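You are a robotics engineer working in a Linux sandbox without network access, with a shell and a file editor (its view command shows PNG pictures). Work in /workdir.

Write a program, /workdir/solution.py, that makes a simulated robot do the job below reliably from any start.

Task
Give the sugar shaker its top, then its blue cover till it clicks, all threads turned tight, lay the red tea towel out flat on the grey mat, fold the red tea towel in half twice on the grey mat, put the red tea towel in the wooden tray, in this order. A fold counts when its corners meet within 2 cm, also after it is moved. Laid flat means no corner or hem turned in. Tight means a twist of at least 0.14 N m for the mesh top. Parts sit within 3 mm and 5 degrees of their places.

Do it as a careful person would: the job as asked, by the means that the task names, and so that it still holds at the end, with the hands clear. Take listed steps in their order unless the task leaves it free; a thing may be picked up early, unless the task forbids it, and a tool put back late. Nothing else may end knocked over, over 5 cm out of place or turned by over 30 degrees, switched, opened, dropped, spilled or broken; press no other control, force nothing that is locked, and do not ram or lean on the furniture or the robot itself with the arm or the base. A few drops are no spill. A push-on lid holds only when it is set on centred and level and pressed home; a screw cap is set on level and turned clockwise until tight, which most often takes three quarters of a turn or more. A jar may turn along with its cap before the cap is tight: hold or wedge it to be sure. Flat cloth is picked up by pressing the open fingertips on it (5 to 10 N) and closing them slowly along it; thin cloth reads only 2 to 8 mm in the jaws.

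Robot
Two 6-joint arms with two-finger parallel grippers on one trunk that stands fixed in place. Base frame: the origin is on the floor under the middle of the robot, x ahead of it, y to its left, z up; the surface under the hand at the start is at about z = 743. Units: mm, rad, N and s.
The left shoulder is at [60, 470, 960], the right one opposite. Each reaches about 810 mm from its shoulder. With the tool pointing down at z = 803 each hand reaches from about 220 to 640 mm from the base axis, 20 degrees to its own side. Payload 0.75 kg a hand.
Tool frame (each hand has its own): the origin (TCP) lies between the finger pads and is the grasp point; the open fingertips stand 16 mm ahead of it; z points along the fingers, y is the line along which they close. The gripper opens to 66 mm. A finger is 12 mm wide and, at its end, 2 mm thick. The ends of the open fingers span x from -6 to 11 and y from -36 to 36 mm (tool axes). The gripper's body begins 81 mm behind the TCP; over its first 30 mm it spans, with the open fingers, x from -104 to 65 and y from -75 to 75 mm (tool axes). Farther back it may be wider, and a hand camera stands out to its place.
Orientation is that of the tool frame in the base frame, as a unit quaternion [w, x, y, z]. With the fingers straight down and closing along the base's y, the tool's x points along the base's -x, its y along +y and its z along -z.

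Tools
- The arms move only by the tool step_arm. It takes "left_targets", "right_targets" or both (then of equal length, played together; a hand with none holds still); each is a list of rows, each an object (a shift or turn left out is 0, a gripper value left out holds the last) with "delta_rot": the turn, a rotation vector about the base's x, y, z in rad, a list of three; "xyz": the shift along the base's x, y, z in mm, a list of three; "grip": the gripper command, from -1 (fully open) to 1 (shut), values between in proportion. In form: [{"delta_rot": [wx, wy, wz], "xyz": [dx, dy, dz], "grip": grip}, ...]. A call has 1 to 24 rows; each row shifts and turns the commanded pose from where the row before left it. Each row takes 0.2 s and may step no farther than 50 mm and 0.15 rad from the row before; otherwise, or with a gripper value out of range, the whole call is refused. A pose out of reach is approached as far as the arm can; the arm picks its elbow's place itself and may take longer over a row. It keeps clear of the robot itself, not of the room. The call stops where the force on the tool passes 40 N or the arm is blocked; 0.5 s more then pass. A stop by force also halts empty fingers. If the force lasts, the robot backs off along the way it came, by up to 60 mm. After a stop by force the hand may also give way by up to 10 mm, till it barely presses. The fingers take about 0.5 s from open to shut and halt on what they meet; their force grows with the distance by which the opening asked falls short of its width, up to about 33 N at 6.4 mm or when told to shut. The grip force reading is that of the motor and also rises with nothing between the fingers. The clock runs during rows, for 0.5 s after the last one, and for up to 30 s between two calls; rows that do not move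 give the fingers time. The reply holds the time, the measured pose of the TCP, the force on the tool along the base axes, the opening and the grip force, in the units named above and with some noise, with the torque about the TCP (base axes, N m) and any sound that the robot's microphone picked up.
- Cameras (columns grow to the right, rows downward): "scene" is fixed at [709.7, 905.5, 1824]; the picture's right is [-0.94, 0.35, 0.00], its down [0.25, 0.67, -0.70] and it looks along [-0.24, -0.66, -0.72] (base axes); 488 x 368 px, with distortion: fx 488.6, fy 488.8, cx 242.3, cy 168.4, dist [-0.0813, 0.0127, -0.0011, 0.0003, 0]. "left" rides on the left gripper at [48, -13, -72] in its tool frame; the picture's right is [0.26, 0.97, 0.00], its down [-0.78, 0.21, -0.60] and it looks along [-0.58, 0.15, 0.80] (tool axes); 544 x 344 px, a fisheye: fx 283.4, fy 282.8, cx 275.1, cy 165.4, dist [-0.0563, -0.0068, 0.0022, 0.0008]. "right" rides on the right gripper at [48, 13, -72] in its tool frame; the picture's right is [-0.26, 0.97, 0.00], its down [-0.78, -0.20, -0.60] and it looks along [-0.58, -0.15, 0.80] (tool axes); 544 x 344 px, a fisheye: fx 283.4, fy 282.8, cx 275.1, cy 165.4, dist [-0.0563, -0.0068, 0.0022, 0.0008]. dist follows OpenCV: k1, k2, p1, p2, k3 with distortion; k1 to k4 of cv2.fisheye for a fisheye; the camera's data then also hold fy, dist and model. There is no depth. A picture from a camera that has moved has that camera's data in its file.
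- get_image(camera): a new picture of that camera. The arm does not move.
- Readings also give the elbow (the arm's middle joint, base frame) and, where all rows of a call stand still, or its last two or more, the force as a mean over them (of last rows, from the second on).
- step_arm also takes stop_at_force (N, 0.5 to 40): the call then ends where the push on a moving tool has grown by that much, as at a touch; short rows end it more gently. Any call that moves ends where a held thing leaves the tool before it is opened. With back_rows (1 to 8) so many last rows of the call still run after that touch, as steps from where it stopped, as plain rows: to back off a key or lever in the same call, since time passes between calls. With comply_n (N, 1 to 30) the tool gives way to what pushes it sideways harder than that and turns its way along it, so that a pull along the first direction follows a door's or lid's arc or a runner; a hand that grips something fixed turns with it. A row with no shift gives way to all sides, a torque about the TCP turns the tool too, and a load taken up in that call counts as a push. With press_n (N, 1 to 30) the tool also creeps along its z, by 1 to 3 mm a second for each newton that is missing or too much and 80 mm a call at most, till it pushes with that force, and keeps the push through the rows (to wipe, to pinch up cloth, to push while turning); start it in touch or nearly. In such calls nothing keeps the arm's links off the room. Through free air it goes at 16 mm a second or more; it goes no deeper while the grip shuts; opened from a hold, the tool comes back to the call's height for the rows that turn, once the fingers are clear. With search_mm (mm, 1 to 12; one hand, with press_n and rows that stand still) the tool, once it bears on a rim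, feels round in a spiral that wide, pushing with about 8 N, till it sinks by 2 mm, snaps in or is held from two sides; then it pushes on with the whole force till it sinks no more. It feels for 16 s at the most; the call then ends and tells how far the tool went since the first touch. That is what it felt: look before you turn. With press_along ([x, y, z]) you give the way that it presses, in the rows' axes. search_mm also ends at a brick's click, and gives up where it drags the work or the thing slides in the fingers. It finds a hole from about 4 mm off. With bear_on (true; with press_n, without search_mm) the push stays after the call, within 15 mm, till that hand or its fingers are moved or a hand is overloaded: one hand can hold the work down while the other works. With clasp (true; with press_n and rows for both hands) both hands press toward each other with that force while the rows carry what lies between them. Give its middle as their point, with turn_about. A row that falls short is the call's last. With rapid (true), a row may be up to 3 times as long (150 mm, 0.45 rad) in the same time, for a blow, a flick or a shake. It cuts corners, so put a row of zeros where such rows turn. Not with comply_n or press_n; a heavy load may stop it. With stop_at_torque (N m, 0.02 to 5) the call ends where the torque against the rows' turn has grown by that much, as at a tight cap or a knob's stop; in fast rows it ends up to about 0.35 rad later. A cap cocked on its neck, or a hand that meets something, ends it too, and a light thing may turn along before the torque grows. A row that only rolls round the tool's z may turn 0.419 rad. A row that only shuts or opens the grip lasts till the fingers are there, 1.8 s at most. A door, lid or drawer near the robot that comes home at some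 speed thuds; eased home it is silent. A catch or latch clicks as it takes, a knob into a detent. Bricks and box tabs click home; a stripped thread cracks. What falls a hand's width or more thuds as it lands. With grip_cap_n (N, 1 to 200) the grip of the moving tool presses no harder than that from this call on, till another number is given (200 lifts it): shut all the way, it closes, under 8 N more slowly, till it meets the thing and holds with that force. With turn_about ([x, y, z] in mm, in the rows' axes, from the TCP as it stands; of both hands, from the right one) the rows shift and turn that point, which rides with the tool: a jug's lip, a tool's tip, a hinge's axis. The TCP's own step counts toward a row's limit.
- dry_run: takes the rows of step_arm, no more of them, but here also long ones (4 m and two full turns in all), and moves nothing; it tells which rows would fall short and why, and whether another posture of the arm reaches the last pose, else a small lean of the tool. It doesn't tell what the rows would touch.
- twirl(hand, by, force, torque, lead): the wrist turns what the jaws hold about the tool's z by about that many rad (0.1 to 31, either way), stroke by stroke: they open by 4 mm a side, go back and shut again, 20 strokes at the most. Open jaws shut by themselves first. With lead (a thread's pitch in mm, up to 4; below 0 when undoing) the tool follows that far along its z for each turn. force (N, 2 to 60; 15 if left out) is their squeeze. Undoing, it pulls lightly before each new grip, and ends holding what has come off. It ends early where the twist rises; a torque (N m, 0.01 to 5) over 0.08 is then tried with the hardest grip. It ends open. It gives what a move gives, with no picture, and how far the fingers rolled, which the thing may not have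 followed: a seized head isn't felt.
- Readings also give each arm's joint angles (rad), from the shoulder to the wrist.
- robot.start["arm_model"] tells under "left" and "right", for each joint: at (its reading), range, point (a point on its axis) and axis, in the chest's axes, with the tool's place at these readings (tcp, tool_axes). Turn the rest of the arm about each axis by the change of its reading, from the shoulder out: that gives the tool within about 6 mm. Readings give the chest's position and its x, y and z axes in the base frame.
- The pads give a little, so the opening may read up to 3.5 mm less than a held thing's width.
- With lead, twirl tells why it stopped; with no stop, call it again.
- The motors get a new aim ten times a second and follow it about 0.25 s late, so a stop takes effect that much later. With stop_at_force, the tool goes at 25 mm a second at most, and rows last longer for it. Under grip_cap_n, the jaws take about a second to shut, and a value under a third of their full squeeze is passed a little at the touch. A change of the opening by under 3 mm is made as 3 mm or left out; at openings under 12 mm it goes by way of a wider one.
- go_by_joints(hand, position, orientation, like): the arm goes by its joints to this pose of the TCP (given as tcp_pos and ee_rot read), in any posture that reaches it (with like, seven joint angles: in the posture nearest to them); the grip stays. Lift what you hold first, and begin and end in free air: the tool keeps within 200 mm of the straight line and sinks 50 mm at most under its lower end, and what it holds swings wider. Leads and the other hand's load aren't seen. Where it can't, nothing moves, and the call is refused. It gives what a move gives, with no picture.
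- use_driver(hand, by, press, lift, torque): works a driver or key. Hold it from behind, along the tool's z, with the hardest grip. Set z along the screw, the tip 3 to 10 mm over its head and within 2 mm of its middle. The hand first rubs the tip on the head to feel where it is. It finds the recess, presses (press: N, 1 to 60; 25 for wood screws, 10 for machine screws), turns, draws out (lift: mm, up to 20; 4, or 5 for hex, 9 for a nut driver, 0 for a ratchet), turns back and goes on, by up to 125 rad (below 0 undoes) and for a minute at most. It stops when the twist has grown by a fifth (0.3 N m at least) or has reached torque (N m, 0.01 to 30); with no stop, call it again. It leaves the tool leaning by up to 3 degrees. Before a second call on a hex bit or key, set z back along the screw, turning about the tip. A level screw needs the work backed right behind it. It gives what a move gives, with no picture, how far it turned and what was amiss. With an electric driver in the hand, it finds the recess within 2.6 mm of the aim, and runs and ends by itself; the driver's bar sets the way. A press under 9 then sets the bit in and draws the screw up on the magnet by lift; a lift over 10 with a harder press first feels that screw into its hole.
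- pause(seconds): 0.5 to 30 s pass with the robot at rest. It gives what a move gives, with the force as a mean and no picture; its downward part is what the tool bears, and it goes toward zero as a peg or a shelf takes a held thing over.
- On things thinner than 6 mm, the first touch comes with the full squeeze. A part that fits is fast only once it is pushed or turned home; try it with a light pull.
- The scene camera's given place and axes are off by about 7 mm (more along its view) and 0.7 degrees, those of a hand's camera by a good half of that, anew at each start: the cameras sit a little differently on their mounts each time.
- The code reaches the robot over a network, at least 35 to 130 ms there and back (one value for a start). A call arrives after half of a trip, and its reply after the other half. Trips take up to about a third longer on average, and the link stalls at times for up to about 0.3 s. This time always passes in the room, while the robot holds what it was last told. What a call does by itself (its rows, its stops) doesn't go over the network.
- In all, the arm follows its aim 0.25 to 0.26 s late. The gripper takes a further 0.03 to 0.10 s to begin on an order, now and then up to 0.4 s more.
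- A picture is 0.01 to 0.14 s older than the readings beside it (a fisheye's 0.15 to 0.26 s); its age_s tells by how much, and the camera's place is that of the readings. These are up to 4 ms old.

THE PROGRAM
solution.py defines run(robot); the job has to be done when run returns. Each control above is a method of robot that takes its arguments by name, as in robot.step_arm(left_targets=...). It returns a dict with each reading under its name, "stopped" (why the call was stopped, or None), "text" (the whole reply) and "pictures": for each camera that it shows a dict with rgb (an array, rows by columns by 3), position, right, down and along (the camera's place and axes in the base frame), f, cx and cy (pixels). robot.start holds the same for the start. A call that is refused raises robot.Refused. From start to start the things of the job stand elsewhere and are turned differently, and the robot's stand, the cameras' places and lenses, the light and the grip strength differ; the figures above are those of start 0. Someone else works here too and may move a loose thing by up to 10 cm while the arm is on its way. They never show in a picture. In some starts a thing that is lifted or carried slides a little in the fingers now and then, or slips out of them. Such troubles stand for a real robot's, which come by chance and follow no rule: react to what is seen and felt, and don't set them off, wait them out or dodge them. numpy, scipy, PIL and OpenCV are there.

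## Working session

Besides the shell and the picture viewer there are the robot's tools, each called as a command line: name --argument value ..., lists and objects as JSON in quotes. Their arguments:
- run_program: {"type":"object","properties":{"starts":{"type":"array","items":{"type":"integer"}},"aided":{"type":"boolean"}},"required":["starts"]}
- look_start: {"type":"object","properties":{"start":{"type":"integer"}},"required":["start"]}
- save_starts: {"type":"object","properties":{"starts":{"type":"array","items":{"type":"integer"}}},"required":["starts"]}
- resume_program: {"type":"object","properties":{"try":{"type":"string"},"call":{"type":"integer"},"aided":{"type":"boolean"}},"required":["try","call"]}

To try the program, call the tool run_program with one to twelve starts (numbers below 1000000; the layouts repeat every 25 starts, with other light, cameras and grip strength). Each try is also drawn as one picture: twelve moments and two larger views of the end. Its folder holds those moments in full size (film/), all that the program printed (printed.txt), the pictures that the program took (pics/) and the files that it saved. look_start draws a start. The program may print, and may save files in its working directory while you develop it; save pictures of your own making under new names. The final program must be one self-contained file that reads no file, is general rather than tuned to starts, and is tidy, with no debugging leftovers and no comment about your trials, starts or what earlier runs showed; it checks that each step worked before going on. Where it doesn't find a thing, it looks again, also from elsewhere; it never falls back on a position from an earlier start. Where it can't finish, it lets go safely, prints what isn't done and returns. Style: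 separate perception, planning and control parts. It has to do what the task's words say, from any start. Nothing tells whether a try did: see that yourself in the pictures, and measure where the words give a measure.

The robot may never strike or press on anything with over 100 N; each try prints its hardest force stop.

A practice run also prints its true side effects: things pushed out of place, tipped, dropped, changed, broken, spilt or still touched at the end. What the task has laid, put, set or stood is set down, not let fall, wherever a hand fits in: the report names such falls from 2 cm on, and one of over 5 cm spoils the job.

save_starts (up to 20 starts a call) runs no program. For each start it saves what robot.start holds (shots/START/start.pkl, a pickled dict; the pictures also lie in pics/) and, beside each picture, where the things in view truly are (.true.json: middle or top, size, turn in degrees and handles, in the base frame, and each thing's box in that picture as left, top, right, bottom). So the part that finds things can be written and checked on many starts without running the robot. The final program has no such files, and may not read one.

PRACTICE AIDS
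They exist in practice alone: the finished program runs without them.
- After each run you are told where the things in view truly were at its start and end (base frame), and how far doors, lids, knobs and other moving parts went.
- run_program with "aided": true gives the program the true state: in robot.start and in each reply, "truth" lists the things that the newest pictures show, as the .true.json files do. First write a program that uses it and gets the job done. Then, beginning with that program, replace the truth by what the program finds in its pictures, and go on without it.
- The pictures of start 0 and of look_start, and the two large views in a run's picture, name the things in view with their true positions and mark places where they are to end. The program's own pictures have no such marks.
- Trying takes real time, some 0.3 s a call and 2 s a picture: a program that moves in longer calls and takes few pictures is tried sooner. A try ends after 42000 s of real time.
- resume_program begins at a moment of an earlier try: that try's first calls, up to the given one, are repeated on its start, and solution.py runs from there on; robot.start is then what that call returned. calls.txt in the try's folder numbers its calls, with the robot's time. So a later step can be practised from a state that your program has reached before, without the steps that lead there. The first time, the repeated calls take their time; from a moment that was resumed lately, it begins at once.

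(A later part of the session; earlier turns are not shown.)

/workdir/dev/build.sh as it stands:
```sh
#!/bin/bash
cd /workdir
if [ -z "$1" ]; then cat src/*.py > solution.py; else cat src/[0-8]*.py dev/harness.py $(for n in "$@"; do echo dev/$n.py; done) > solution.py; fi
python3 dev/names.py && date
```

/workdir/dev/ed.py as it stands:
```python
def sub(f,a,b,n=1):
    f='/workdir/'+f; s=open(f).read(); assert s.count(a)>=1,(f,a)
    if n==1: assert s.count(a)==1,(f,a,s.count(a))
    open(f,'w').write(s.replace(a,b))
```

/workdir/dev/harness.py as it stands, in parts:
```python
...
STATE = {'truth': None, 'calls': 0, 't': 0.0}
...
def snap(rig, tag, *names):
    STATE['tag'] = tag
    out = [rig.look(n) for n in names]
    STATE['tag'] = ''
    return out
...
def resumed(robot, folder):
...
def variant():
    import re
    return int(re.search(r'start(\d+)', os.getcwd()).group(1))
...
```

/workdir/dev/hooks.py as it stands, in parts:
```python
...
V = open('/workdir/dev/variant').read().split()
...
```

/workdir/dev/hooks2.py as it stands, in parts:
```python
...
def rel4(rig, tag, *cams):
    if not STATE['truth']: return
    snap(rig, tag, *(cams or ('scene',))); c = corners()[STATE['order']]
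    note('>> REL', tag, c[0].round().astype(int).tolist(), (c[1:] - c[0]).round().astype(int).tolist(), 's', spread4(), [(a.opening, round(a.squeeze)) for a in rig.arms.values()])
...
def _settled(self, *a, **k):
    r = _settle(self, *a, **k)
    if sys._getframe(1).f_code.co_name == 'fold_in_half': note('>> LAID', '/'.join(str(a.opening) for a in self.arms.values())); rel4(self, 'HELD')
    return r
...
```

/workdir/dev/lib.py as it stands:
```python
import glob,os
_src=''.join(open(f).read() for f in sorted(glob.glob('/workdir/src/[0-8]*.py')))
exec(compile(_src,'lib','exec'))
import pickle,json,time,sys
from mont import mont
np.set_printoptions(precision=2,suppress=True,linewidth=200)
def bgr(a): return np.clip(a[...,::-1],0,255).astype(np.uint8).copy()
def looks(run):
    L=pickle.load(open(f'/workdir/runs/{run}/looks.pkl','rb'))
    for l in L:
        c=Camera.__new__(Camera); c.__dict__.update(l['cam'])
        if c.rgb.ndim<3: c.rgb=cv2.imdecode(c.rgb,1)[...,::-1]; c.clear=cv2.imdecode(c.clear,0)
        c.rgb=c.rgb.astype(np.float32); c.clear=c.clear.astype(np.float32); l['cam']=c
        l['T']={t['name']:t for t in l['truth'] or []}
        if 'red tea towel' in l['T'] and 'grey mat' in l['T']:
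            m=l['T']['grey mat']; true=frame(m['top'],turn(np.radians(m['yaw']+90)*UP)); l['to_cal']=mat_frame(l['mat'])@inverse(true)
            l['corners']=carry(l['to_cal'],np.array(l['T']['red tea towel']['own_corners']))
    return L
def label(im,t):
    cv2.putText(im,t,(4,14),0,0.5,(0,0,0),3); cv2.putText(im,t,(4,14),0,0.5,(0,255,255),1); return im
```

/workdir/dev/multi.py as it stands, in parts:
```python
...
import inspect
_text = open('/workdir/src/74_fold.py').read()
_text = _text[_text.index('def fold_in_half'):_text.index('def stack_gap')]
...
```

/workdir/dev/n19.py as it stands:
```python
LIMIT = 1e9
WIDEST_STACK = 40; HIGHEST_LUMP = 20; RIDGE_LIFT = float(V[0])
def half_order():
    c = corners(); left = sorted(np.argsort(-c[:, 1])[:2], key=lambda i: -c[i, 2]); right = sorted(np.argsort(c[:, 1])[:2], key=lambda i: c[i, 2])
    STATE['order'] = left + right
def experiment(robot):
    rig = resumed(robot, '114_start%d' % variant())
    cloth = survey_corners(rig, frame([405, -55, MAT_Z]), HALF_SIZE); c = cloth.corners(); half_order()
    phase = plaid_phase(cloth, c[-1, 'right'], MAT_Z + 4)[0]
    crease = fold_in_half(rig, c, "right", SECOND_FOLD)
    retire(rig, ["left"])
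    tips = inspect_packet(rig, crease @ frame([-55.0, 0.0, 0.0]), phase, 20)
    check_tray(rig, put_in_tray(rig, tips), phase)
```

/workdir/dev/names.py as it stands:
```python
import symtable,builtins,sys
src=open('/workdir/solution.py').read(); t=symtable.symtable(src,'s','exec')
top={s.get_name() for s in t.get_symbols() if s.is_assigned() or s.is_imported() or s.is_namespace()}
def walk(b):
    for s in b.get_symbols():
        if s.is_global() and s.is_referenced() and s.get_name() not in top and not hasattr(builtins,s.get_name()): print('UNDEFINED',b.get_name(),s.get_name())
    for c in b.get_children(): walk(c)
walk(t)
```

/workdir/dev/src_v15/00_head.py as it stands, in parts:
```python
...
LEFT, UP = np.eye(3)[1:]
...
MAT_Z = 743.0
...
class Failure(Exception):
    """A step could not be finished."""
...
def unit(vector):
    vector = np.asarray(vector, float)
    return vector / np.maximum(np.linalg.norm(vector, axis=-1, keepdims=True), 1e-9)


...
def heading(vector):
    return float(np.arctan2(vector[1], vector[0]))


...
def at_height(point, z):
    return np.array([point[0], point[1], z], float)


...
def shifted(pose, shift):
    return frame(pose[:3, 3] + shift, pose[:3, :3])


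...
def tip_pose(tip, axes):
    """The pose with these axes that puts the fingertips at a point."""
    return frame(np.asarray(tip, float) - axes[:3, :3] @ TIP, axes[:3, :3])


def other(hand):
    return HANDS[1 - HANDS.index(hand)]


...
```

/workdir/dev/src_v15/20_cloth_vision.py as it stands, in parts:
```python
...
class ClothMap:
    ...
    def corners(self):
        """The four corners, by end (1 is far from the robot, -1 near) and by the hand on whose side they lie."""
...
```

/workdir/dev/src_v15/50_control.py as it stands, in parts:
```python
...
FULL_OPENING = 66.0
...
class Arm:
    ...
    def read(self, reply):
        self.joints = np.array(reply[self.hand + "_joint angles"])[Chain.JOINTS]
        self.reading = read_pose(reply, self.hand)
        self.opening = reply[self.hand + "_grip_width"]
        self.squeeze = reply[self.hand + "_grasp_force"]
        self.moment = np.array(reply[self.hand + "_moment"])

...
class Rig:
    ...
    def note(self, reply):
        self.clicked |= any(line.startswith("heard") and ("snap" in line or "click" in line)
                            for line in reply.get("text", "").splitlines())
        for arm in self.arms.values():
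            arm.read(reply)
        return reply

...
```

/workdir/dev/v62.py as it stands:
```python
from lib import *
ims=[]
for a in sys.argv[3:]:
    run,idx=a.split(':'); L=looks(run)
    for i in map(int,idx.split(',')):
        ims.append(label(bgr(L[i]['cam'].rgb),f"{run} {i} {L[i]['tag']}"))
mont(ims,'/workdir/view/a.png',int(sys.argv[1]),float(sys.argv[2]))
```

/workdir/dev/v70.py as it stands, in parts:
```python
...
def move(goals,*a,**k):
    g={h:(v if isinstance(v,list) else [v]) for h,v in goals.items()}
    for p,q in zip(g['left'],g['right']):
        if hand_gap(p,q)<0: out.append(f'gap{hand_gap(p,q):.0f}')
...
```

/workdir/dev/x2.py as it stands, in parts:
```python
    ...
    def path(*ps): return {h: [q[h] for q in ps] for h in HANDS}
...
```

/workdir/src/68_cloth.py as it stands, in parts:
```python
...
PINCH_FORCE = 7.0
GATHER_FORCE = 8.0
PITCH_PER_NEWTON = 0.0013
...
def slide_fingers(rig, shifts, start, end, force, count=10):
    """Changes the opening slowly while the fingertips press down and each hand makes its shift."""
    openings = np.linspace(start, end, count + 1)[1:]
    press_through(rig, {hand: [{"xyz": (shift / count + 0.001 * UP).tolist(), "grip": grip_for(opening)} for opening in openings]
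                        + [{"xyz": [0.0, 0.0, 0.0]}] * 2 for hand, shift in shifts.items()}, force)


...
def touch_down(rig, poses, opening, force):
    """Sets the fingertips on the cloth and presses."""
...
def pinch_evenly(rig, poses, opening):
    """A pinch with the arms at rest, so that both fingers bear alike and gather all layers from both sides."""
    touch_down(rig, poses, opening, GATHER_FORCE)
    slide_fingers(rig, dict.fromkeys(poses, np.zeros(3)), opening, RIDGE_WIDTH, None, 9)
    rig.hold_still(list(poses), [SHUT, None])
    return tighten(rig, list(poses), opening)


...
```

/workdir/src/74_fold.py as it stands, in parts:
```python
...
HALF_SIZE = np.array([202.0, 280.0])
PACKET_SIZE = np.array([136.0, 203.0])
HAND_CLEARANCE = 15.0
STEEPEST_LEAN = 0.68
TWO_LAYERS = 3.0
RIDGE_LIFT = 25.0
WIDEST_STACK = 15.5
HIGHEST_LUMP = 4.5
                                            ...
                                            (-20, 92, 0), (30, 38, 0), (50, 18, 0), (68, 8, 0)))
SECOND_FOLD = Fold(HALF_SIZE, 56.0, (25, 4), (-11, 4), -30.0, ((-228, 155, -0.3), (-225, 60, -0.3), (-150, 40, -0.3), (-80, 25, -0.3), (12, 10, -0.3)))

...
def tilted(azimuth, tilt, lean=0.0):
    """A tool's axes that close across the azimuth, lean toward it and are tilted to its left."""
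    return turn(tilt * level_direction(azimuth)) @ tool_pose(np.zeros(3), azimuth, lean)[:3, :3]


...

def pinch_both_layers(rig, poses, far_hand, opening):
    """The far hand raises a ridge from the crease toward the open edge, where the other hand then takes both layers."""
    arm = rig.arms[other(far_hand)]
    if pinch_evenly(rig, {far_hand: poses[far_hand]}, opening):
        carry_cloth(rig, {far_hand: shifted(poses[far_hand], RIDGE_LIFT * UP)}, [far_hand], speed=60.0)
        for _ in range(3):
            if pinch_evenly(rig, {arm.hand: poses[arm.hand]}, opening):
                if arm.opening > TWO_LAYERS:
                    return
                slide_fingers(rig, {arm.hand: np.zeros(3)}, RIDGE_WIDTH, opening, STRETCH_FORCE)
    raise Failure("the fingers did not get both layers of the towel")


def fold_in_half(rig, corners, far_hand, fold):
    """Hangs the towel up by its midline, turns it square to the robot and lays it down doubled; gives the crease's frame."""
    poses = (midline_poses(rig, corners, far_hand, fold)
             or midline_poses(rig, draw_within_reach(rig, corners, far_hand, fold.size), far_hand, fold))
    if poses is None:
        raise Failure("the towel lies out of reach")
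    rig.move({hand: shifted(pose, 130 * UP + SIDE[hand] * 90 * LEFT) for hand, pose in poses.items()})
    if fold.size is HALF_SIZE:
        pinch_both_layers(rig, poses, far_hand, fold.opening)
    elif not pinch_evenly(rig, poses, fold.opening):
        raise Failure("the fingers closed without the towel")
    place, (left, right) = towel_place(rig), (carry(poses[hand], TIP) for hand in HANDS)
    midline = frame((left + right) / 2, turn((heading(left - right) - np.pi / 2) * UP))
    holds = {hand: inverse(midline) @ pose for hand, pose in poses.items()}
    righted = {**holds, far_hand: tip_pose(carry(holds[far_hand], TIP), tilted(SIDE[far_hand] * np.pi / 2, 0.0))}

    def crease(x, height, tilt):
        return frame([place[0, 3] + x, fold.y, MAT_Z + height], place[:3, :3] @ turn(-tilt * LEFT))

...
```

resume_program --try "114_start280" --call 140 --aided true

```text
start 280: the program ran to its end; ended at 374 s after 91 calls; force stops 0; side effects: none; picture: runs/116_start280/film.png
truly, at the start (base frame, mm): shaker can middle [658.0, -365.0, 781.0], turned -97.0 degrees; mesh top middle [626.0, -484.0, 750.0], turned -113.0 degrees; blue cover middle [661.0, 194.0, 746.0], turned -85.0 degrees; red tea towel middle [428.0, 341.0, 762.0], its own corners [[390.0, 315.0, 742.0], [424.0, 227.0, 741.0], [496.0, 242.0, 770.0], [512.0, 443.0, 741.0]], 26% lying open; grey mat top [443.0, -60.0, 743.0], turned -90.0 degrees; linen tray top [414.0, -457.0, 745.0], turned -94.0 degrees; wooden tray middle [414.0, -457.0, 752.0], turned -94.0 degrees
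truly, at the end (base frame, mm): shaker can middle [658.0, -365.0, 781.0], turned -97.0 degrees; mesh top middle [626.0, -484.0, 750.0], turned -113.0 degrees; blue cover middle [661.0, 194.0, 746.0], turned -85.0 degrees; red tea towel middle [375.0, -480.0, 755.0], its own corners [[495.0, -435.0, 746.0], [506.0, -455.0, 746.0], [352.0, -353.0, 746.0], [342.0, -354.0, 748.0]], 28% lying open; grey mat top [443.0, -60.0, 743.0], turned -90.0 degrees; linen tray top [414.0, -457.0, 745.0], turned -94.0 degrees; wooden tray middle [414.0, -457.0, 752.0], turned -94.0 degrees
EXC Failure('the folded towel does not lie square')
```

```bash
cd /workdir; grep -h ">>\|^.*look" runs/116_start280/log.txt | cut -c1-150 | grep -v "look.*scene" | sed 's/can \[.*//'
```

```text
[3 229s] look 0 left survey 
[4 229s] look 1 right survey 
[6 231s] look 2 left survey 
[7 231s] look 3 right survey 
[7 231s] >> SURVEY  [1, 2, 3, 1] [[206.0, 204.0], [282.0, 285.0]] TRUE [[300, -195, 745], [296, 84, 749], [296, 93, 744], [298, -194, 744]] [280, 10, 
[8 231s] >> REL before [296, 85, 749] [[0, 9, -5], [3, -279, -5], [5, -280, -4]] s 289.0 [(66.0, 0), (66.0, 0)]
[14 240s] >> LP right w56.1 tilt -0.000 drift [ 0. -1.  2.]
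[15 245s] >> LP right w12.9 tilt -0.000 drift [1. 1. 2.]
[16 246s] >> EVEN True right [493. -54. 745.] lean 0.10
[18 248s] look 5 left pinched 
[18 248s] >> REL pinched [309, 85, 749] [[1, 9, -5], [3, -278, -5], [5, -279, -4]] s 288.0 [(66.0, 0), (8.2, 24)]
[24 255s] >> LP left w55.8 tilt -0.004 drift [ 1. -1.  5.]
[25 260s] >> LP left w11.6 tilt -0.003 drift [ 1. -2.  5.]
[27 268s] >> EVEN True left [324. -56. 745.] lean 0.50
[29 270s] look 6 left pinched 
[29 270s] >> REL pinched [303, 67, 747] [[11, 23, -3], [13, -258, -2], [8, -249, -1]] s 281.0 [(2.3, 19), (3.3, 24)]
[35 278s] >> LP left w56.4 tilt -0.007 drift [ 1. -3.  5.]
[36 284s] >> LP left w14.2 tilt -0.011 drift [ 2. -3.  5.]
[37 286s] >> EVEN True left [324. -56. 745.] lean 0.50
[39 287s] look 7 left pinched 
[39 287s] >> REL pinched [297, 50, 749] [[1, 12, -5], [13, -232, -5], [11, -230, -4]] s 244.3 [(12.5, 22), (3.3, 24)]
[42 298s] >> LAID 12.2/3.3
[43 298s] >> REL HELD [327, 85, 744] [[-107, -161, -3], [-104, -169, -3], [-23, -18, 0]] s 198.5 [(12.2, 22), (3.3, 24)]
[48 311s] >> REL FOLD2 [327, 85, 744] [[-107, -161, -3], [-105, -170, -3], [-23, -18, 0]] s 199.8 [(65.7, 0), (66.0, 0)]
[52 317s] look 10 right survey 
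[54 318s] look 11 right survey 
[54 318s] >> SURVEY  [2, 4, 0, -4] [[122.0, 239.0], [201.0, 179.0]] TRUE [[304, 66, 744], [327, 84, 744], [219, -76, 741], [221, -85, 741]] [29, 193, 
[56 323s] look 12 left inspect_packet 
[56 323s] >> < stacked_tips GAP 32 true 199.8
[56 323s] >> < lump_height 1.6
[58 327s] >> < inspect_packet 
[62 332s] look 14 right find_tray 
[64 334s] look 15 right find_tray 
[64 334s] >> < find_tray [ 412. -456.] -4 true [ 410.5 -456.2] -4
[73 348s] look 16 right shovel 
[73 348s] >> < shovel_corner w3.3 TRUE [[305, 65, 744], [326, 84, 744], [219, -77, 741], [222, -86, 742]] [28, 194, 10, 173] top 783.0 open 0.34 sprea
[83 364s] look 17 right TRAY 
[83 364s] >> REL TRAY [503, -454, 746] [[-154, 102, 0], [-164, 101, 2], [-11, 20, 0]] s 192.6 [(65.7, 0), (36.0, 0)]
[83 364s] >> < put_in_tray None
[85 367s] look 18 right find_tray 
[87 370s] look 19 right find_tray 
[87 370s] >> < find_tray [ 412. -456.] -4 true [ 410.5 -456.2] -4
[89 372s] look 20 right survey 
[91 374s] look 21 right survey 
[91 374s] >> SURVEY  [11, 0, 25, -1] [[165.0, 208.0], [134.0, 151.0]] TRUE [[491, -434, 746], [502, -454, 746], [348, -352, 746], [338, -353, 748]] [2
[91 374s] >> < inspect_packet FAILED the folded towel does not lie square
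[91 374s] >> < check_tray FAILED the folded towel does not lie square
```

```bash
cd /workdir/dev; python3 v62.py 2 1.5 116_start280:5,6,7,12; grep "step_arm" ../runs/116_start280/log.txt | awk '{split($1,a,"["); if (a[2]>=19 && a[2]<=41) print}' | cut -c1-300
```

```text
[19 249s]    . step_arm  [2] 6.6s r p[494.5, -56.6, 785.6] F[-3.7, -3.7, -3.8] M[0.11, -0.14, -0.02] w3.3 g23.8 
[20 250s]    . step_arm  [3] 4.7s l p[319.3, -56.6, 812.8] F[-2.8, 11.4, 0.4] M[-0.09, -0.03, -0.05] w55.8 g0.0 
[21 252s]    . step_arm  [4] 5.0s l p[316.4, -64.4, 774.4] F[0.0, 0.3, 2.4] M[0.14, 0.07, 0.1] w55.8 g0.1 
[22 253s]    . step_arm  [3] 4.7s l p[318.4, -59.2, 774.6] F[3.5, -12.2, -3.9] M[-0.14, -0.05, -0.11] w55.8 g0.1 
[23 254s]    . step_arm  [2] 4.0s l p[319.7, -62.1, 766.1] F[-2.9, 10.6, 6.2] M[0.16, 0.07, 0.09] w55.8 g0.1 
[24 255s]    . step_arm {'press_n': 8.0, 'press_along': [0.0, 0.0, -1.0]} [3] 4.4s l p[319.8, -62.4, 765.9] F[-4.0, 11.5, 8.9] M[-0.16, 0.04, -0.13] w55.8 g0.1 
[25 260s]    . step_arm  [11] 17.4s l p[319.8, -62.8, 765.8] F[-3.6, 10.1, 8.0] M[-0.13, 0.04, -0.03] w11.6 g2.2 
[26 265s]    . step_arm  [2] 23.4s l p[319.6, -63.0, 765.8] F[-1.6, 7.3, 8.4] M[0.09, -0.05, 0.09] w3.6 g4.5 
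[27 268s]    . step_arm  [3] 12.3s l p[319.9, -62.9, 766.0] F[-0.8, 1.0, 1.8] M[-0.14, 0.03, -0.04] w2.3 g19.0 
[30 273s]    . step_arm {'press_n': 3.0, 'press_along': [0.0, 0.0, -1.0]} [12] 12.8s l p[320.3, -66.5, 766.0] F[-3.2, 10.5, 6.8] M[-0.18, 0.02, 0.0] w55.8 g0.0 
[31 274s]    . step_arm  [3] 4.3s l p[318.6, -60.4, 814.6] F[3.3, -11.7, -2.2] M[-0.14, 0.01, -0.05] w56.4 g0.1 
[32 275s]    . step_arm  [4] 5.1s l p[317.7, -61.7, 778.2] F[0.0, -2.0, 2.8] M[0.14, 0.08, 0.12] w56.4 g0.0 
[33 276s]    . step_arm  [3] 3.0s l p[318.3, -61.1, 775.4] F[-0.4, -3.1, 3.4] M[0.17, 0.02, 0.08] w56.4 g0.0 
[34 277s]    . step_arm  [2] 2.6s l p[319.4, -63.0, 766.0] F[-4.0, 11.0, 7.3] M[0.13, 0.06, 0.07] w56.1 g0.0 
[35 278s]    . step_arm {'press_n': 8.0, 'press_along': [0.0, 0.0, -1.0]} [3] 4.5s l p[319.8, -63.8, 765.6] F[0.8, -8.2, 12.3] M[0.29, 0.08, 0.15] w56.4 g0.4 
[36 284s]    . step_arm  [11] 24.9s l p[320.0, -64.3, 765.7] F[2.4, -8.8, 9.4] M[0.15, 0.06, 0.04] w14.2 g7.4 
[37 286s]    . step_arm  [2] 4.9s l p[320.0, -64.3, 765.7] F[0.8, -1.4, 9.8] M[0.1, 0.02, 0.07] w12.5 g22.1 
[40 292s]    . step_arm  [24, 24] 21.0s l p[197.8, 56.5, 915.6] F[-3.9, 6.0, 0.1] M[-0.05, -0.14, 0.06] w12.2 g21.2 r p[205.1, -110.3, 919.7] F[4.3, 6.2, -0.8] M[-0.16, 0.07, 0.11] w3.3 g24.2 
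[41 295s]    . step_arm  [13, 13] 13.6s l p[344.4, 56.2, 784.7] F[-5.3, 5.6, 1.7] M[-0.08, -0.1, 0.11] w12.2 g21.6 r p[346.0, -115.5, 782.3] F[-6.0, -6.5, 1.6] M[0.15, -0.11, -0.03] w3.3 g23.9 
```

View /workdir/view/a.png

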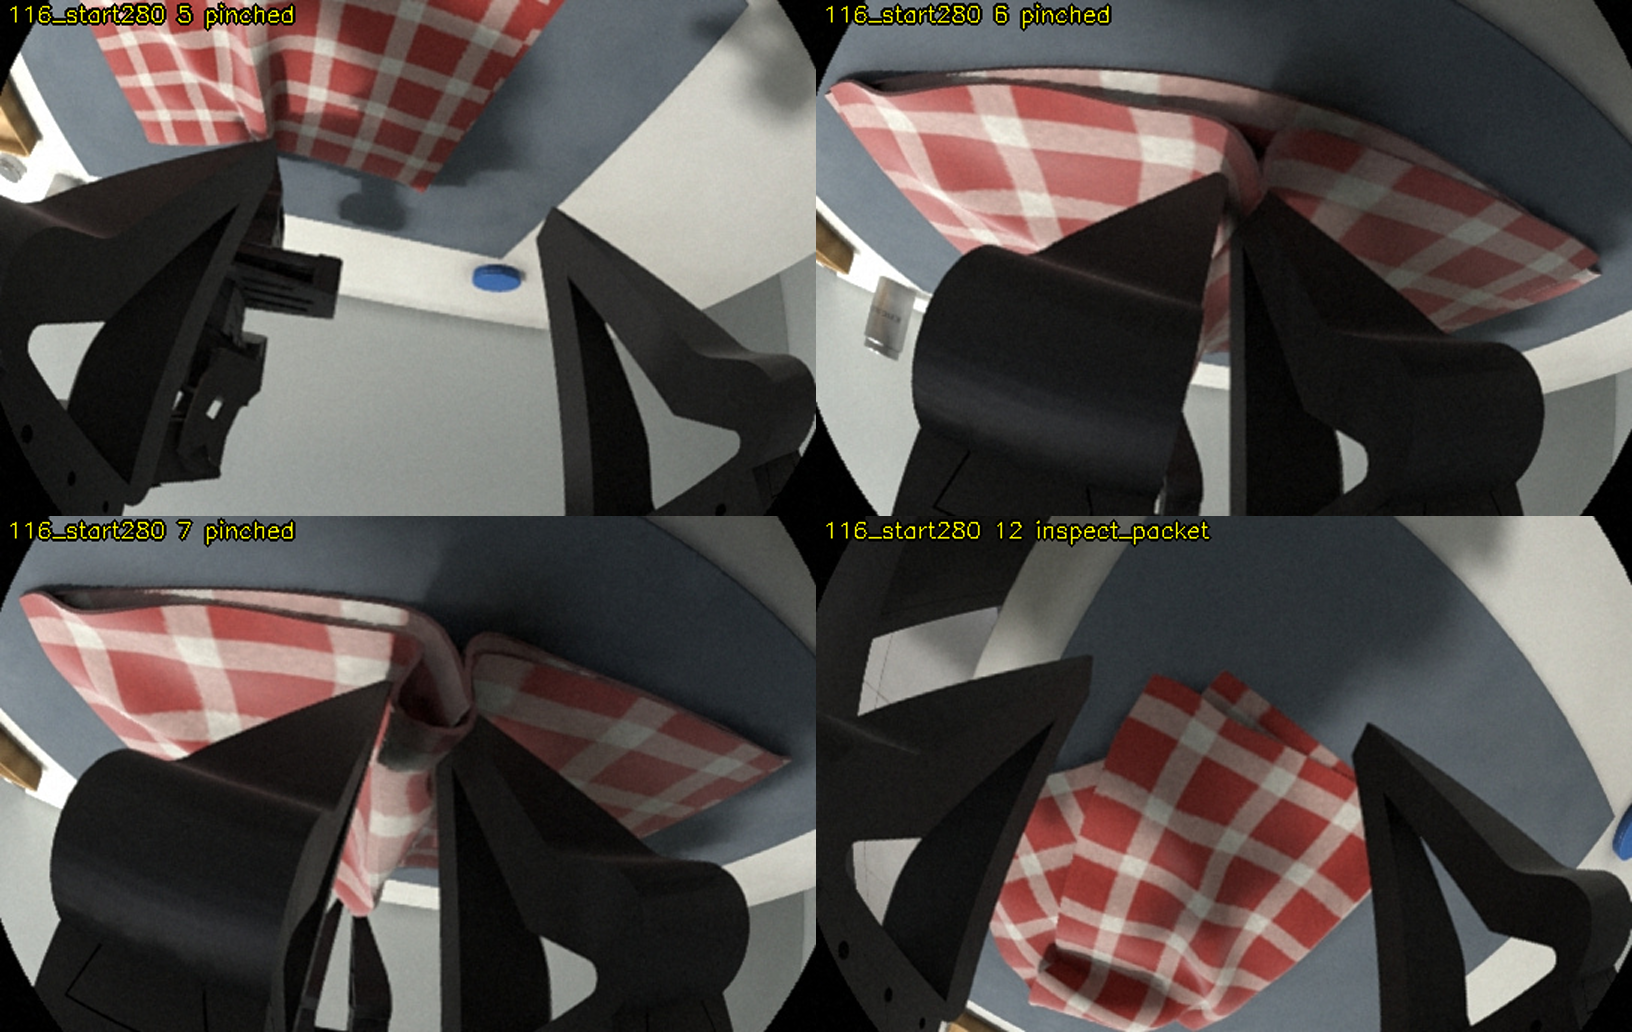

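```bash
cd /workdir && cat > dev/n20.py <<'EOF'
LIMIT = 1e9
def half_order():
    c = corners(); left = sorted(np.argsort(-c[:, 1])[:2], key=lambda i: -c[i, 2]); right = sorted(np.argsort(c[:, 1])[:2], key=lambda i: c[i, 2])
    STATE['order'] = left + right
def trials(rig, specs):
    for opening, inset, off, force, lean in specs:
        b = corners()[STATE['order']]; along = unit(at_height(b[1] - b[2], 0)); way = np.cross(along, UP)
        tip = at_height((b[1] + b[2]) / 2, MAT_Z + 2) + inset * way - off * along
        pose = tip_pose(tip, tilted(heading(way), 0.0, lean))
        touch_down(rig, {'left': pose}, opening, force)
        slide_fingers(rig, {'left': np.zeros(3)}, opening, 24.0, None, 8)
        snap(rig, 'closed', 'left'); p = corners()[STATE['order']]; a = rig.arms['left']
        text = f'{opening, inset, off, force, lean} F{a.force[2]:.0f} w{a.opening} {(p - b)[:, 1].round()}'
        slide_fingers(rig, {'left': np.zeros(3)}, 24.0, opening, None, 8)
        rig.move({'left': shifted(pose, 50 * UP)}); snap(rig, 'undone', 'left')
        text += f' undone {(corners()[STATE["order"]] - b)[:, 1].round()}'; note('>> TRIAL', text); sys.stdout.write(text + '\n')
def experiment(robot):
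    rig = resumed(robot, '114_start%d' % variant()); snap(rig, 't', 'scene'); half_order()
    trials(rig, eval(' '.join(V)))
EOF
echo "(65,25,0,8,0.45),(56,25,0,8,0.45),(56,25,4,8,0.45),(56,25,4,18,0.45),(46,25,0,8,0.45),(65,25,0,8,0.45)" > dev/variant; dev/build.sh hooks hooks2 n20
```

```text
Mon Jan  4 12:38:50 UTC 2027
```

resume_program --try "114_start280" --call 140 --aided true

```text
start 280: the program ran to its end; ended at 330 s after 73 calls; force stops 0; side effects: none; picture: runs/117_start280/film.png
truly, at the start (base frame, mm): shaker can middle [658.0, -365.0, 781.0], turned -97.0 degrees; mesh top middle [626.0, -484.0, 750.0], turned -113.0 degrees; blue cover middle [661.0, 194.0, 746.0], turned -85.0 degrees; red tea towel middle [428.0, 341.0, 762.0], its own corners [[390.0, 315.0, 742.0], [424.0, 227.0, 741.0], [496.0, 242.0, 770.0], [512.0, 443.0, 741.0]], 26% lying open; grey mat top [443.0, -60.0, 743.0], turned -90.0 degrees; linen tray top [414.0, -457.0, 745.0], turned -94.0 degrees; wooden tray middle [414.0, -457.0, 752.0], turned -94.0 degrees
truly, at the end (base frame, mm): shaker can middle [658.0, -365.0, 781.0], turned -97.0 degrees; mesh top middle [626.0, -484.0, 750.0], turned -113.0 degrees; blue cover middle [661.0, 194.0, 746.0], turned -85.0 degrees; red tea towel middle [390.0, -48.0, 747.0], its own corners [[281.0, -165.0, 746.0], [291.0, 73.0, 751.0], [294.0, 86.0, 744.0], [281.0, -165.0, 744.0]], 49% lying open; grey mat top [443.0, -60.0, 743.0], turned -90.0 degrees; linen tray top [414.0, -457.0, 745.0], turned -94.0 degrees; wooden tray middle [414.0, -457.0, 752.0], turned -94.0 degrees
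(65, 25, 0, 8, 0.45) F-2 w24.1 [-28. -28.  19.  19.] undone [-2. -3.  1.  0.]
(56, 25, 0, 8, 0.45) F-2 w23.8 [-23. -22.  12.  13.] undone [-3. -3. -3. -1.]
(56, 25, 4, 8, 0.45) F-2 w23.4 [-17.   2.  10.  18.] undone [-11.   6.   8.  13.]
(56, 25, 4, 18, 0.45) F-2 w23.1 [-13. -20.  18.  12.] undone [ -2. -11.  20.  14.]
(46, 25, 0, 8, 0.45) F-2 w22.8 [-12. -14.  10.  10.] undone [6. 3. 2. 3.]
(65, 25, 0, 8, 0.45) F-2 w23.4 [-26. -25.  22.  22.] undone [1. 1. 2. 2.]
```

```bash
cd /workdir && sed -i 's/ F{a.force\[2\]:.0f} w{a.opening}//' dev/n20.py; echo "(65,25,4,8,0.45),(65,25,8,8,0.45),(65,25,-4,8,0.45),(65,18,4,8,0.45),(65,32,4,8,0.45),(65,25,12,8,0.45),(65,25,-8,8,0.45),(65,13,4,8,0.45),(56,25,4,18,0.45),(56,25,4,8,0.45)" > dev/variant; dev/build.sh hooks hooks2 n20
```

```text
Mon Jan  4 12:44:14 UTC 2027
```

resume_program --try "114_start280" --call 140 --aided true

```text
start 280: the program ran to its end; ended at 392 s after 119 calls; force stops 0; side effects: none; picture: runs/118_start280/film.png
truly, at the start (base frame, mm): shaker can middle [658.0, -365.0, 781.0], turned -97.0 degrees; mesh top middle [626.0, -484.0, 750.0], turned -113.0 degrees; blue cover middle [661.0, 194.0, 746.0], turned -85.0 degrees; red tea towel middle [428.0, 341.0, 762.0], its own corners [[390.0, 315.0, 742.0], [424.0, 227.0, 741.0], [496.0, 242.0, 770.0], [512.0, 443.0, 741.0]], 26% lying open; grey mat top [443.0, -60.0, 743.0], turned -90.0 degrees; linen tray top [414.0, -457.0, 745.0], turned -94.0 degrees; wooden tray middle [414.0, -457.0, 752.0], turned -94.0 degrees
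truly, at the end (base frame, mm): shaker can middle [658.0, -365.0, 781.0], turned -97.0 degrees; mesh top middle [626.0, -484.0, 750.0], turned -113.0 degrees; blue cover middle [661.0, 194.0, 746.0], turned -85.0 degrees; red tea towel middle [391.0, -48.0, 747.0], its own corners [[274.0, -154.0, 745.0], [296.0, 74.0, 750.0], [302.0, 92.0, 744.0], [276.0, -161.0, 744.0]], 48% lying open; grey mat top [443.0, -60.0, 743.0], turned -90.0 degrees; linen tray top [414.0, -457.0, 745.0], turned -94.0 degrees; wooden tray middle [414.0, -457.0, 752.0], turned -94.0 degrees
(65, 25, 4, 8, 0.45) [-29. -30.  18.  19.] undone [-3. -3.  0.  1.]
(65, 25, 8, 8, 0.45) [-23. -24.  25.  23.] undone [4. 2. 6. 5.]
(65, 25, -4, 8, 0.45) [-28. -27.  16.  18.] undone [-0. -0. -3. -2.]
(65, 18, 4, 8, 0.45) [-27. -26.  17.  18.] undone [-4. -4. -2. -1.]
(65, 32, 4, 8, 0.45) [-25. -24.  22.  22.] undone [-1.  0. -1. -1.]
(65, 25, 12, 8, 0.45) [-24. -22.  17.  22.] undone [-8. -7. -2.  2.]
(65, 25, -8, 8, 0.45) [-25. -23.  18.  19.] undone [-1.  1. -2. -3.]
(65, 13, 4, 8, 0.45) [-17. -17.  25.  26.] undone [2. 2. 5. 6.]
(56, 25, 4, 18, 0.45) [-14. -14.  24.  26.] undone [-2. -2. 29. 31.]
(56, 25, 4, 8, 0.45) [-16.  -7.  21.  23.] undone [ 3. 10.  4.  4.]
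```

```bash
cd /workdir && python3 - <<'EOF'
import sys,re; sys.path.insert(0,'dev')
from ed import sub
f='src/74_fold.py'
s=open(f).read()
s=s[:s.index('def pinch_both_layers')]+s[s.index('def fold_in_half'):]
open(f,'w').write(s)
sub(f,'''    if fold.size is HALF_SIZE:
        pinch_both_layers(rig, poses, far_hand, fold.opening)
    elif not''','    if not')
sub(f,'RIDGE_LIFT = 25.0\n','')
sub(f,'HAND_CLEARANCE = 15.0','HAND_CLEARANCE = 10.0')
sub(f,'56.0, (25, 4), (-11, 4)','65.0, (18, 3), (-11, 3)')
sub('dev/n19.py','; RIDGE_LIFT = float(V[0])','; SECOND_FOLD = SECOND_FOLD._replace(near=(float(V[0]), 3))')
sub('dev/hooks2.py',"rel4(self, 'HELD')","rel4(self, 'HELD', 'scene', 'left')")
EOF
echo 18 > dev/variant; dev/build.sh hooks hooks2 n19
cat > dev/lr.sh <<'EOF'
#!/bin/bash
cd /workdir; d=$(ls -d runs/* | tail -1); echo $d; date
grep -h ">>\|\] look" $d/log.txt | grep -v "look.*scene\|find_tray\|SURVEY" | sed 's/can \[.*//; s/ TRUE.*//; s/^\[.*\] look/look/' | cut -c1-150 | tr '\n' '~' | sed 's/ ~look/;/g' | tr '~' '\n'
EOF
```

```text
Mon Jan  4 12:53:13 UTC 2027
```

resume_program --try "114_start280" --call 140 --aided true

```text
start 280: the program ran to its end; ended at 338 s after 73 calls; force stops 0; side effects: none; picture: runs/119_start280/film.png
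truly, at the start (base frame, mm): shaker can middle [658.0, -365.0, 781.0], turned -97.0 degrees; mesh top middle [626.0, -484.0, 750.0], turned -113.0 degrees; blue cover middle [661.0, 194.0, 746.0], turned -85.0 degrees; red tea towel middle [428.0, 341.0, 762.0], its own corners [[390.0, 315.0, 742.0], [424.0, 227.0, 741.0], [496.0, 242.0, 770.0], [512.0, 443.0, 741.0]], 26% lying open; grey mat top [443.0, -60.0, 743.0], turned -90.0 degrees; linen tray top [414.0, -457.0, 745.0], turned -94.0 degrees; wooden tray middle [414.0, -457.0, 752.0], turned -94.0 degrees
truly, at the end (base frame, mm): shaker can middle [658.0, -365.0, 781.0], turned -97.0 degrees; mesh top middle [626.0, -484.0, 750.0], turned -113.0 degrees; blue cover middle [661.0, 194.0, 746.0], turned -85.0 degrees; red tea towel middle [391.0, -471.0, 757.0], its own corners [[523.0, -434.0, 746.0], [513.0, -429.0, 746.0], [457.0, -391.0, 747.0], [339.0, -347.0, 746.0]], 30% lying open; grey mat top [443.0, -60.0, 743.0], turned -90.0 degrees; linen tray top [414.0, -457.0, 745.0], turned -94.0 degrees; wooden tray middle [414.0, -457.0, 752.0], turned -94.0 degrees
```

```bash
/workdir/dev/lr.sh
```

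```text
runs/119_start280
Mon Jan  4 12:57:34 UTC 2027
look 0 left survey; 1 right survey; 2 left survey; 3 right survey 
[8 231s] >> REL before [296, 85, 749] [[0, 9, -5], [3, -279, -5], [5, -280, -4]] s 289.0 [(66.0, 0), (66.0, 0)]
[15 242s] >> LP left w63.0 tilt -0.005 drift [ 3. -1.  5.] right w63.0 tilt 0.004 drift [1. 0. 1.]
[16 248s] >> LP left w12.2 tilt -0.011 drift [ 3. -2.  5.] right w10.6 tilt 0.004 drift [ 1. -0.  2.]
[17 249s] >> EVEN True right [493. -53. 745.] lean 0.10 left [317. -55. 745.] lean 0.40
look 5 left pinched 
[19 250s] >> REL pinched [299, 64, 747] [[8, 21, -3], [14, -260, -2], [8, -244, -2]] s 281.1 [(2.3, 24), (10.6, 19)]
[23 262s] >> LAID 2.6/10.2
look 7 left HELD 
[25 262s] >> REL HELD [307, 71, 744] [[-15, -69, 0], [-84, -202, -3], [1, 2, 1]] s 221.0 [(2.6, 24), (10.2, 18)]
[30 275s] >> REL FOLD2 [308, 71, 744] [[-16, -69, 0], [-84, -203, -3], [1, 2, 1]] s 222.0 [(66.0, 0), (66.0, 0)]
look 9 right survey; 10 right survey; 11 left inspect_packet 
[38 287s] >> < stacked_tips GAP 5 true 222.0
[38 287s] >> < lump_height 1.4
[40 292s] >> < inspect_packet; 15 right shovel 
[55 311s] >> < shovel_corner w2.3
look 16 right TRAY 
[63 325s] >> REL TRAY [510, -428, 746] [[-56, 38, 1], [-174, 82, 0], [10, -5, 0]] s 203.5 [(66.0, 0), (36.3, 0)]
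[63 325s] >> < put_in_tray None
look 19 right survey; 20 right survey; 21 right inspect_packet 
[73 338s] >> < stacked_tips GAP 14 true 203.5
[73 338s] >> < lump_height 4.3
[73 338s] >> < inspect_packet 
[73 338s] >> < check_tray DONE
```

```bash
cd /workdir/dev; grep -h "press_n" ../runs/118_start280/log.txt ../runs/117_start280/log.txt | sed 's/.*\] [0-9.]*s l/l/' | cut -c1-100;  grep -h "step_arm" ../runs/119_start280/log.txt | awk '{split($1,a,"["); if (a[2]>=14 && a[2]<=17) print}' | cut -c1-300; python3 v62.py 3 1.0 119_start280:5 118_start280:1,3,7,15,19
```

```text
l p[318.6, -59.3, 765.7] F[-3.3, 5.2, 8.3] M[0.12, 0.06, 0.06] w65.0 g0.1 
l p[318.2, -65.4, 765.8] F[-1.2, 3.7, 11.0] M[-0.18, -0.09, -0.02] w64.7 g0.0 
l p[316.0, -53.2, 765.5] F[0.5, -10.5, 10.9] M[0.36, 0.09, 0.18] w64.7 g0.1 
l p[312.4, -60.3, 765.9] F[0.5, -1.0, 11.4] M[0.18, 0.01, 0.14] w65.0 g0.2 
l p[324.7, -63.4, 765.5] F[0.8, -4.9, 8.0] M[0.27, 0.09, 0.15] w65.0 g0.0 
l p[316.7, -70.7, 765.7] F[-3.9, 9.5, 8.0] M[-0.03, 0.04, -0.04] w65.3 g0.0 
l p[314.9, -57.1, 765.6] F[1.5, -4.9, 11.4] M[0.28, 0.06, 0.11] w64.7 g0.0 
l p[305.8, -68.0, 765.6] F[1.5, -7.7, 8.7] M[-0.14, -0.06, -0.09] w64.7 g0.1 
l p[314.8, -64.0, 765.5] F[-4.3, 4.8, 16.1] M[0.16, 0.11, 0.08] w56.4 g0.0 
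l p[306.5, -50.5, 765.8] F[0.4, 3.3, 7.6] M[-0.08, 0.07, 0.03] w54.8 g0.5 
l p[318.9, -55.3, 765.7] F[-3.1, 9.5, 7.4] M[-0.07, 0.0, -0.02] w65.0 g0.1 
l p[317.3, -58.4, 765.7] F[0.2, -0.3, 10.7] M[0.2, 0.08, 0.17] w56.1 g0.3 
l p[315.3, -62.5, 765.6] F[-3.5, 8.0, 8.8] M[-0.18, -0.06, -0.1] w55.8 g0.5 
l p[315.2, -58.0, 765.5] F[-2.6, 2.8, 13.7] M[0.22, 0.08, 0.15] w55.8 g0.0 
l p[305.5, -51.3, 765.5] F[3.9, -10.9, 10.0] M[0.24, 0.04, 0.08] w45.5 g0.1 
l p[306.8, -50.5, 765.5] F[2.7, -8.3, 8.8] M[0.2, 0.03, 0.1] w64.4 g0.1 
[14 240s]    . step_arm  [2, 2] 3.0s l p[316.1, -61.8, 767.5] F[-4.5, 10.4, 2.6] M[0.16, -0.04, 0.06] w66.0 g0.1 r p[500.6, -53.1, 761.3] F[-1.8, -1.6, 4.5] M[-0.04, 0.05, 0.01] w63.4 g1.0 
[15 242s]    . step_arm {'press_n': 8.0, 'press_along': [0.0, 0.0, -1.0]} [3, 3] 7.5s l p[316.1, -61.0, 765.6] F[-2.4, 9.6, 6.6] M[-0.13, 0.02, -0.06] w63.0 g0.1 r p[500.5, -53.4, 760.8] F[9.6, 9.1, 12.1] M[-0.35, 0.22, 0.01] w63.0 g0.3 
[16 248s]    . step_arm  [11, 11] 26.3s l p[316.2, -61.9, 765.8] F[-0.8, 1.9, 5.6] M[0.01, 0.05, -0.01] w12.2 g0.0 r p[500.1, -53.9, 761.0] F[-6.7, -7.0, 9.1] M[0.11, -0.11, 0.0] w10.6 g18.8 
[17 249s]    . step_arm  [2, 2] 8.6s l p[316.1, -61.9, 765.7] F[-0.2, 0.9, 5.7] M[0.02, 0.0, -0.01] w2.3 g24.2 r p[500.1, -54.0, 761.0] F[-7.6, -6.9, 9.9] M[0.09, -0.12, 0.02] w10.6 g19.4 
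```

View /workdir/view/a.png

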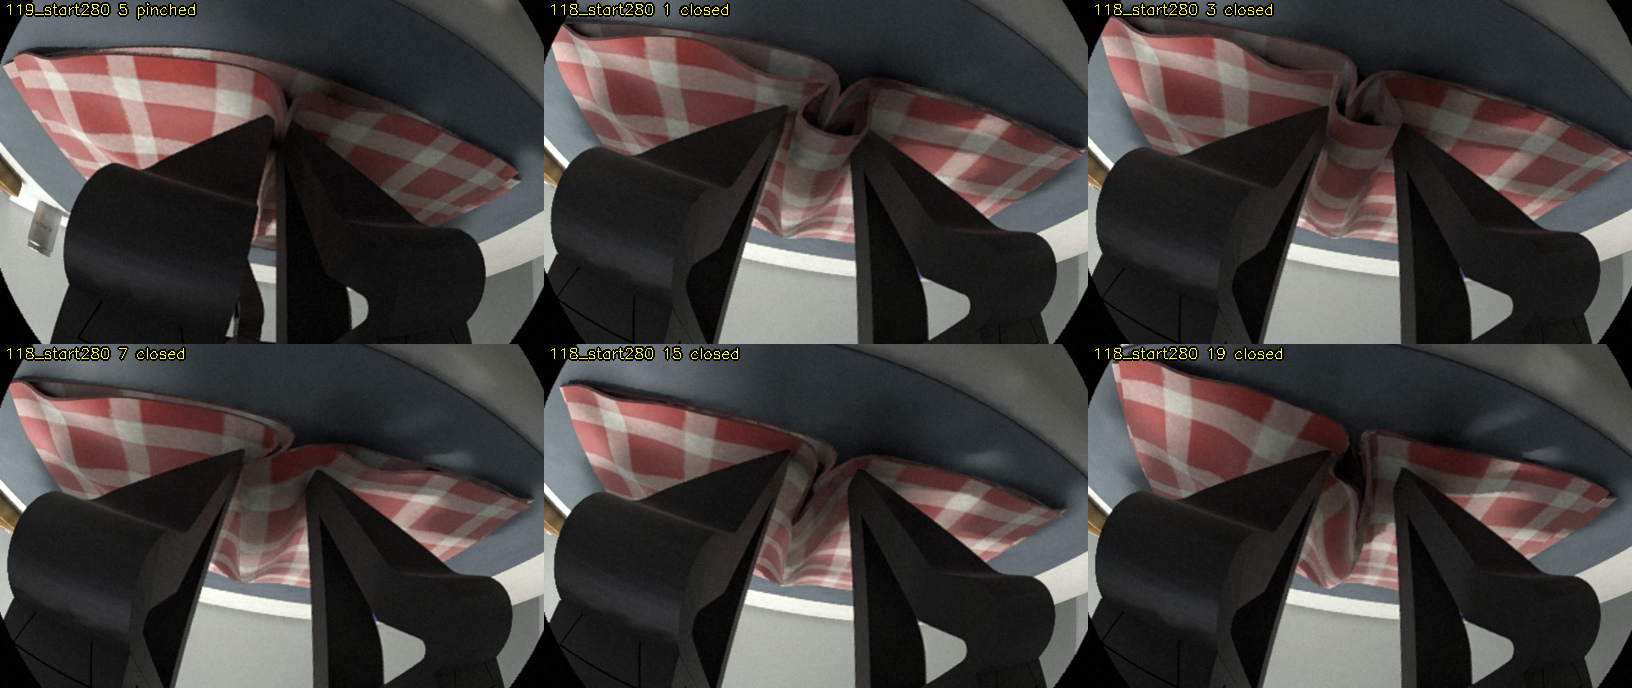

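```bash
cd /workdir && python3 - <<'EOF'
import sys,re; sys.path.insert(0,'dev')
from ed import sub
f='src/74_fold.py'
sub(f,'''    if not pinch_evenly(rig, poses, fold.opening):
''','''    if fold.size is HALF_SIZE:
        near_hand = other(far_hand)
        if not (pinch_evenly(rig, {near_hand: poses[near_hand]}, FULL_OPENING) and rig.arms[near_hand].opening > TWO_LAYERS
                and pinch_evenly(rig, {far_hand: poses[far_hand]}, fold.opening)):
            raise Failure("the fingers did not get both layers of the towel")
    elif not pinch_evenly(rig, poses, fold.opening):
''')
sub(f,'65.0, (18, 3), (-11, 3)','50.0, (18, 3), (-11, 3)')
sub(f,'HAND_CLEARANCE = 10.0','HAND_CLEARANCE = 15.0')
sub('src/68_cloth.py','GATHER_FORCE = 8.0','GATHER_FORCE = 10.0')
EOF
grep -n FULL_OPENING src/00_head.py src/50_control.py | head -2; dev/build.sh hooks hooks2 n19
```

```text
src/50_control.py:7:FULL_OPENING = 66.0
src/50_control.py:13:    return float(np.clip(1 - 2 * opening / FULL_OPENING, OPEN, SHUT))
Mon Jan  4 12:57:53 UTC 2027
```

resume_program --try "114_start280" --call 140 --aided true

```text
start 280: the program ran to its end; ended at 337 s after 79 calls; force stops 0; side effects: none; picture: runs/120_start280/film.png
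truly, at the start (base frame, mm): shaker can middle [658.0, -365.0, 781.0], turned -97.0 degrees; mesh top middle [626.0, -484.0, 750.0], turned -113.0 degrees; blue cover middle [661.0, 194.0, 746.0], turned -85.0 degrees; red tea towel middle [428.0, 341.0, 762.0], its own corners [[390.0, 315.0, 742.0], [424.0, 227.0, 741.0], [496.0, 242.0, 770.0], [512.0, 443.0, 741.0]], 26% lying open; grey mat top [443.0, -60.0, 743.0], turned -90.0 degrees; linen tray top [414.0, -457.0, 745.0], turned -94.0 degrees; wooden tray middle [414.0, -457.0, 752.0], turned -94.0 degrees
truly, at the end (base frame, mm): shaker can middle [658.0, -365.0, 781.0], turned -97.0 degrees; mesh top middle [626.0, -484.0, 750.0], turned -113.0 degrees; blue cover middle [661.0, 194.0, 746.0], turned -85.0 degrees; red tea towel middle [400.0, -474.0, 757.0], its own corners [[543.0, -442.0, 755.0], [548.0, -454.0, 758.0], [334.0, -520.0, 758.0], [392.0, -351.0, 746.0]], 32% lying open; grey mat top [443.0, -60.0, 743.0], turned -90.0 degrees; linen tray top [414.0, -457.0, 745.0], turned -94.0 degrees; wooden tray middle [414.0, -457.0, 752.0], turned -94.0 degrees
```

```bash
/workdir/dev/lr.sh
```

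```text
runs/120_start280
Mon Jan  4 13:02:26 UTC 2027
look 0 left survey; 1 right survey; 2 left survey; 3 right survey 
[8 231s] >> REL before [296, 85, 749] [[0, 9, -5], [3, -279, -5], [5, -280, -4]] s 289.0 [(66.0, 0), (66.0, 0)]
[13 238s] >> LP left w66.0 tilt -0.009 drift [ 2. -2.  5.]
[14 242s] >> LP left w14.2 tilt -0.007 drift [ 3. -2.  5.]
[15 244s] >> EVEN True left [318. -54. 745.] lean 0.45
look 5 left pinched 
[17 245s] >> REL pinched [283, 45, 748] [[3, 22, -4], [8, -218, -4], [8, -219, -2]] s 241.1 [(11.2, 24), (66.0, 0)]
[21 250s] >> LP right w49.8 tilt 0.004 drift [-1.  0.  2.]
[23 253s] >> LP right w13.5 tilt 0.002 drift [-0. -1.  2.]
[24 254s] >> EVEN True right [493. -53. 745.] lean 0.10
look 6 left pinched 
[26 256s] >> REL pinched [293, 49, 748] [[3, 21, -4], [2, -223, -4], [3, -224, -2]] s 245.0 [(11.2, 24), (8.2, 24)]
[29 267s] >> LAID 11.9/2.3
look 8 left HELD 
[31 267s] >> REL HELD [324, 76, 744] [[123, -215, 0], [-11, -228, 1], [-17, 0, 0]] s 256.6 [(11.9, 24), (2.3, 10)]
[36 276s] >> REL FOLD2 [324, 77, 744] [[123, -217, 0], [-12, -229, 1], [-16, 1, 0]] s 258.5 [(66.0, 0), (66.0, 0)]
look 10 right survey; 11 right survey; 12 left inspect_packet 
[44 287s] >> < stacked_tips GAP 5 true 258.5
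[44 287s] >> < lump_height 1.1
[46 292s] >> < inspect_packet; 16 right shovel 
[61 311s] >> < shovel_corner w3.3
look 17 right TRAY 
[69 325s] >> REL TRAY [545, -453, 758] [[-214, -66, 0], [-156, 103, -12], [-5, 12, -3]] s 223.9 [(66.0, 0), (35.6, 0)]
[69 325s] >> < put_in_tray None
look 20 right survey; 21 right survey; 22 right inspect_packet 
[79 337s] >> < stacked_tips GAP 17 true 223.9
[79 337s] >> < lump_height 2.2
[79 337s] >> < inspect_packet 
[79 337s] >> < check_tray DONE
```

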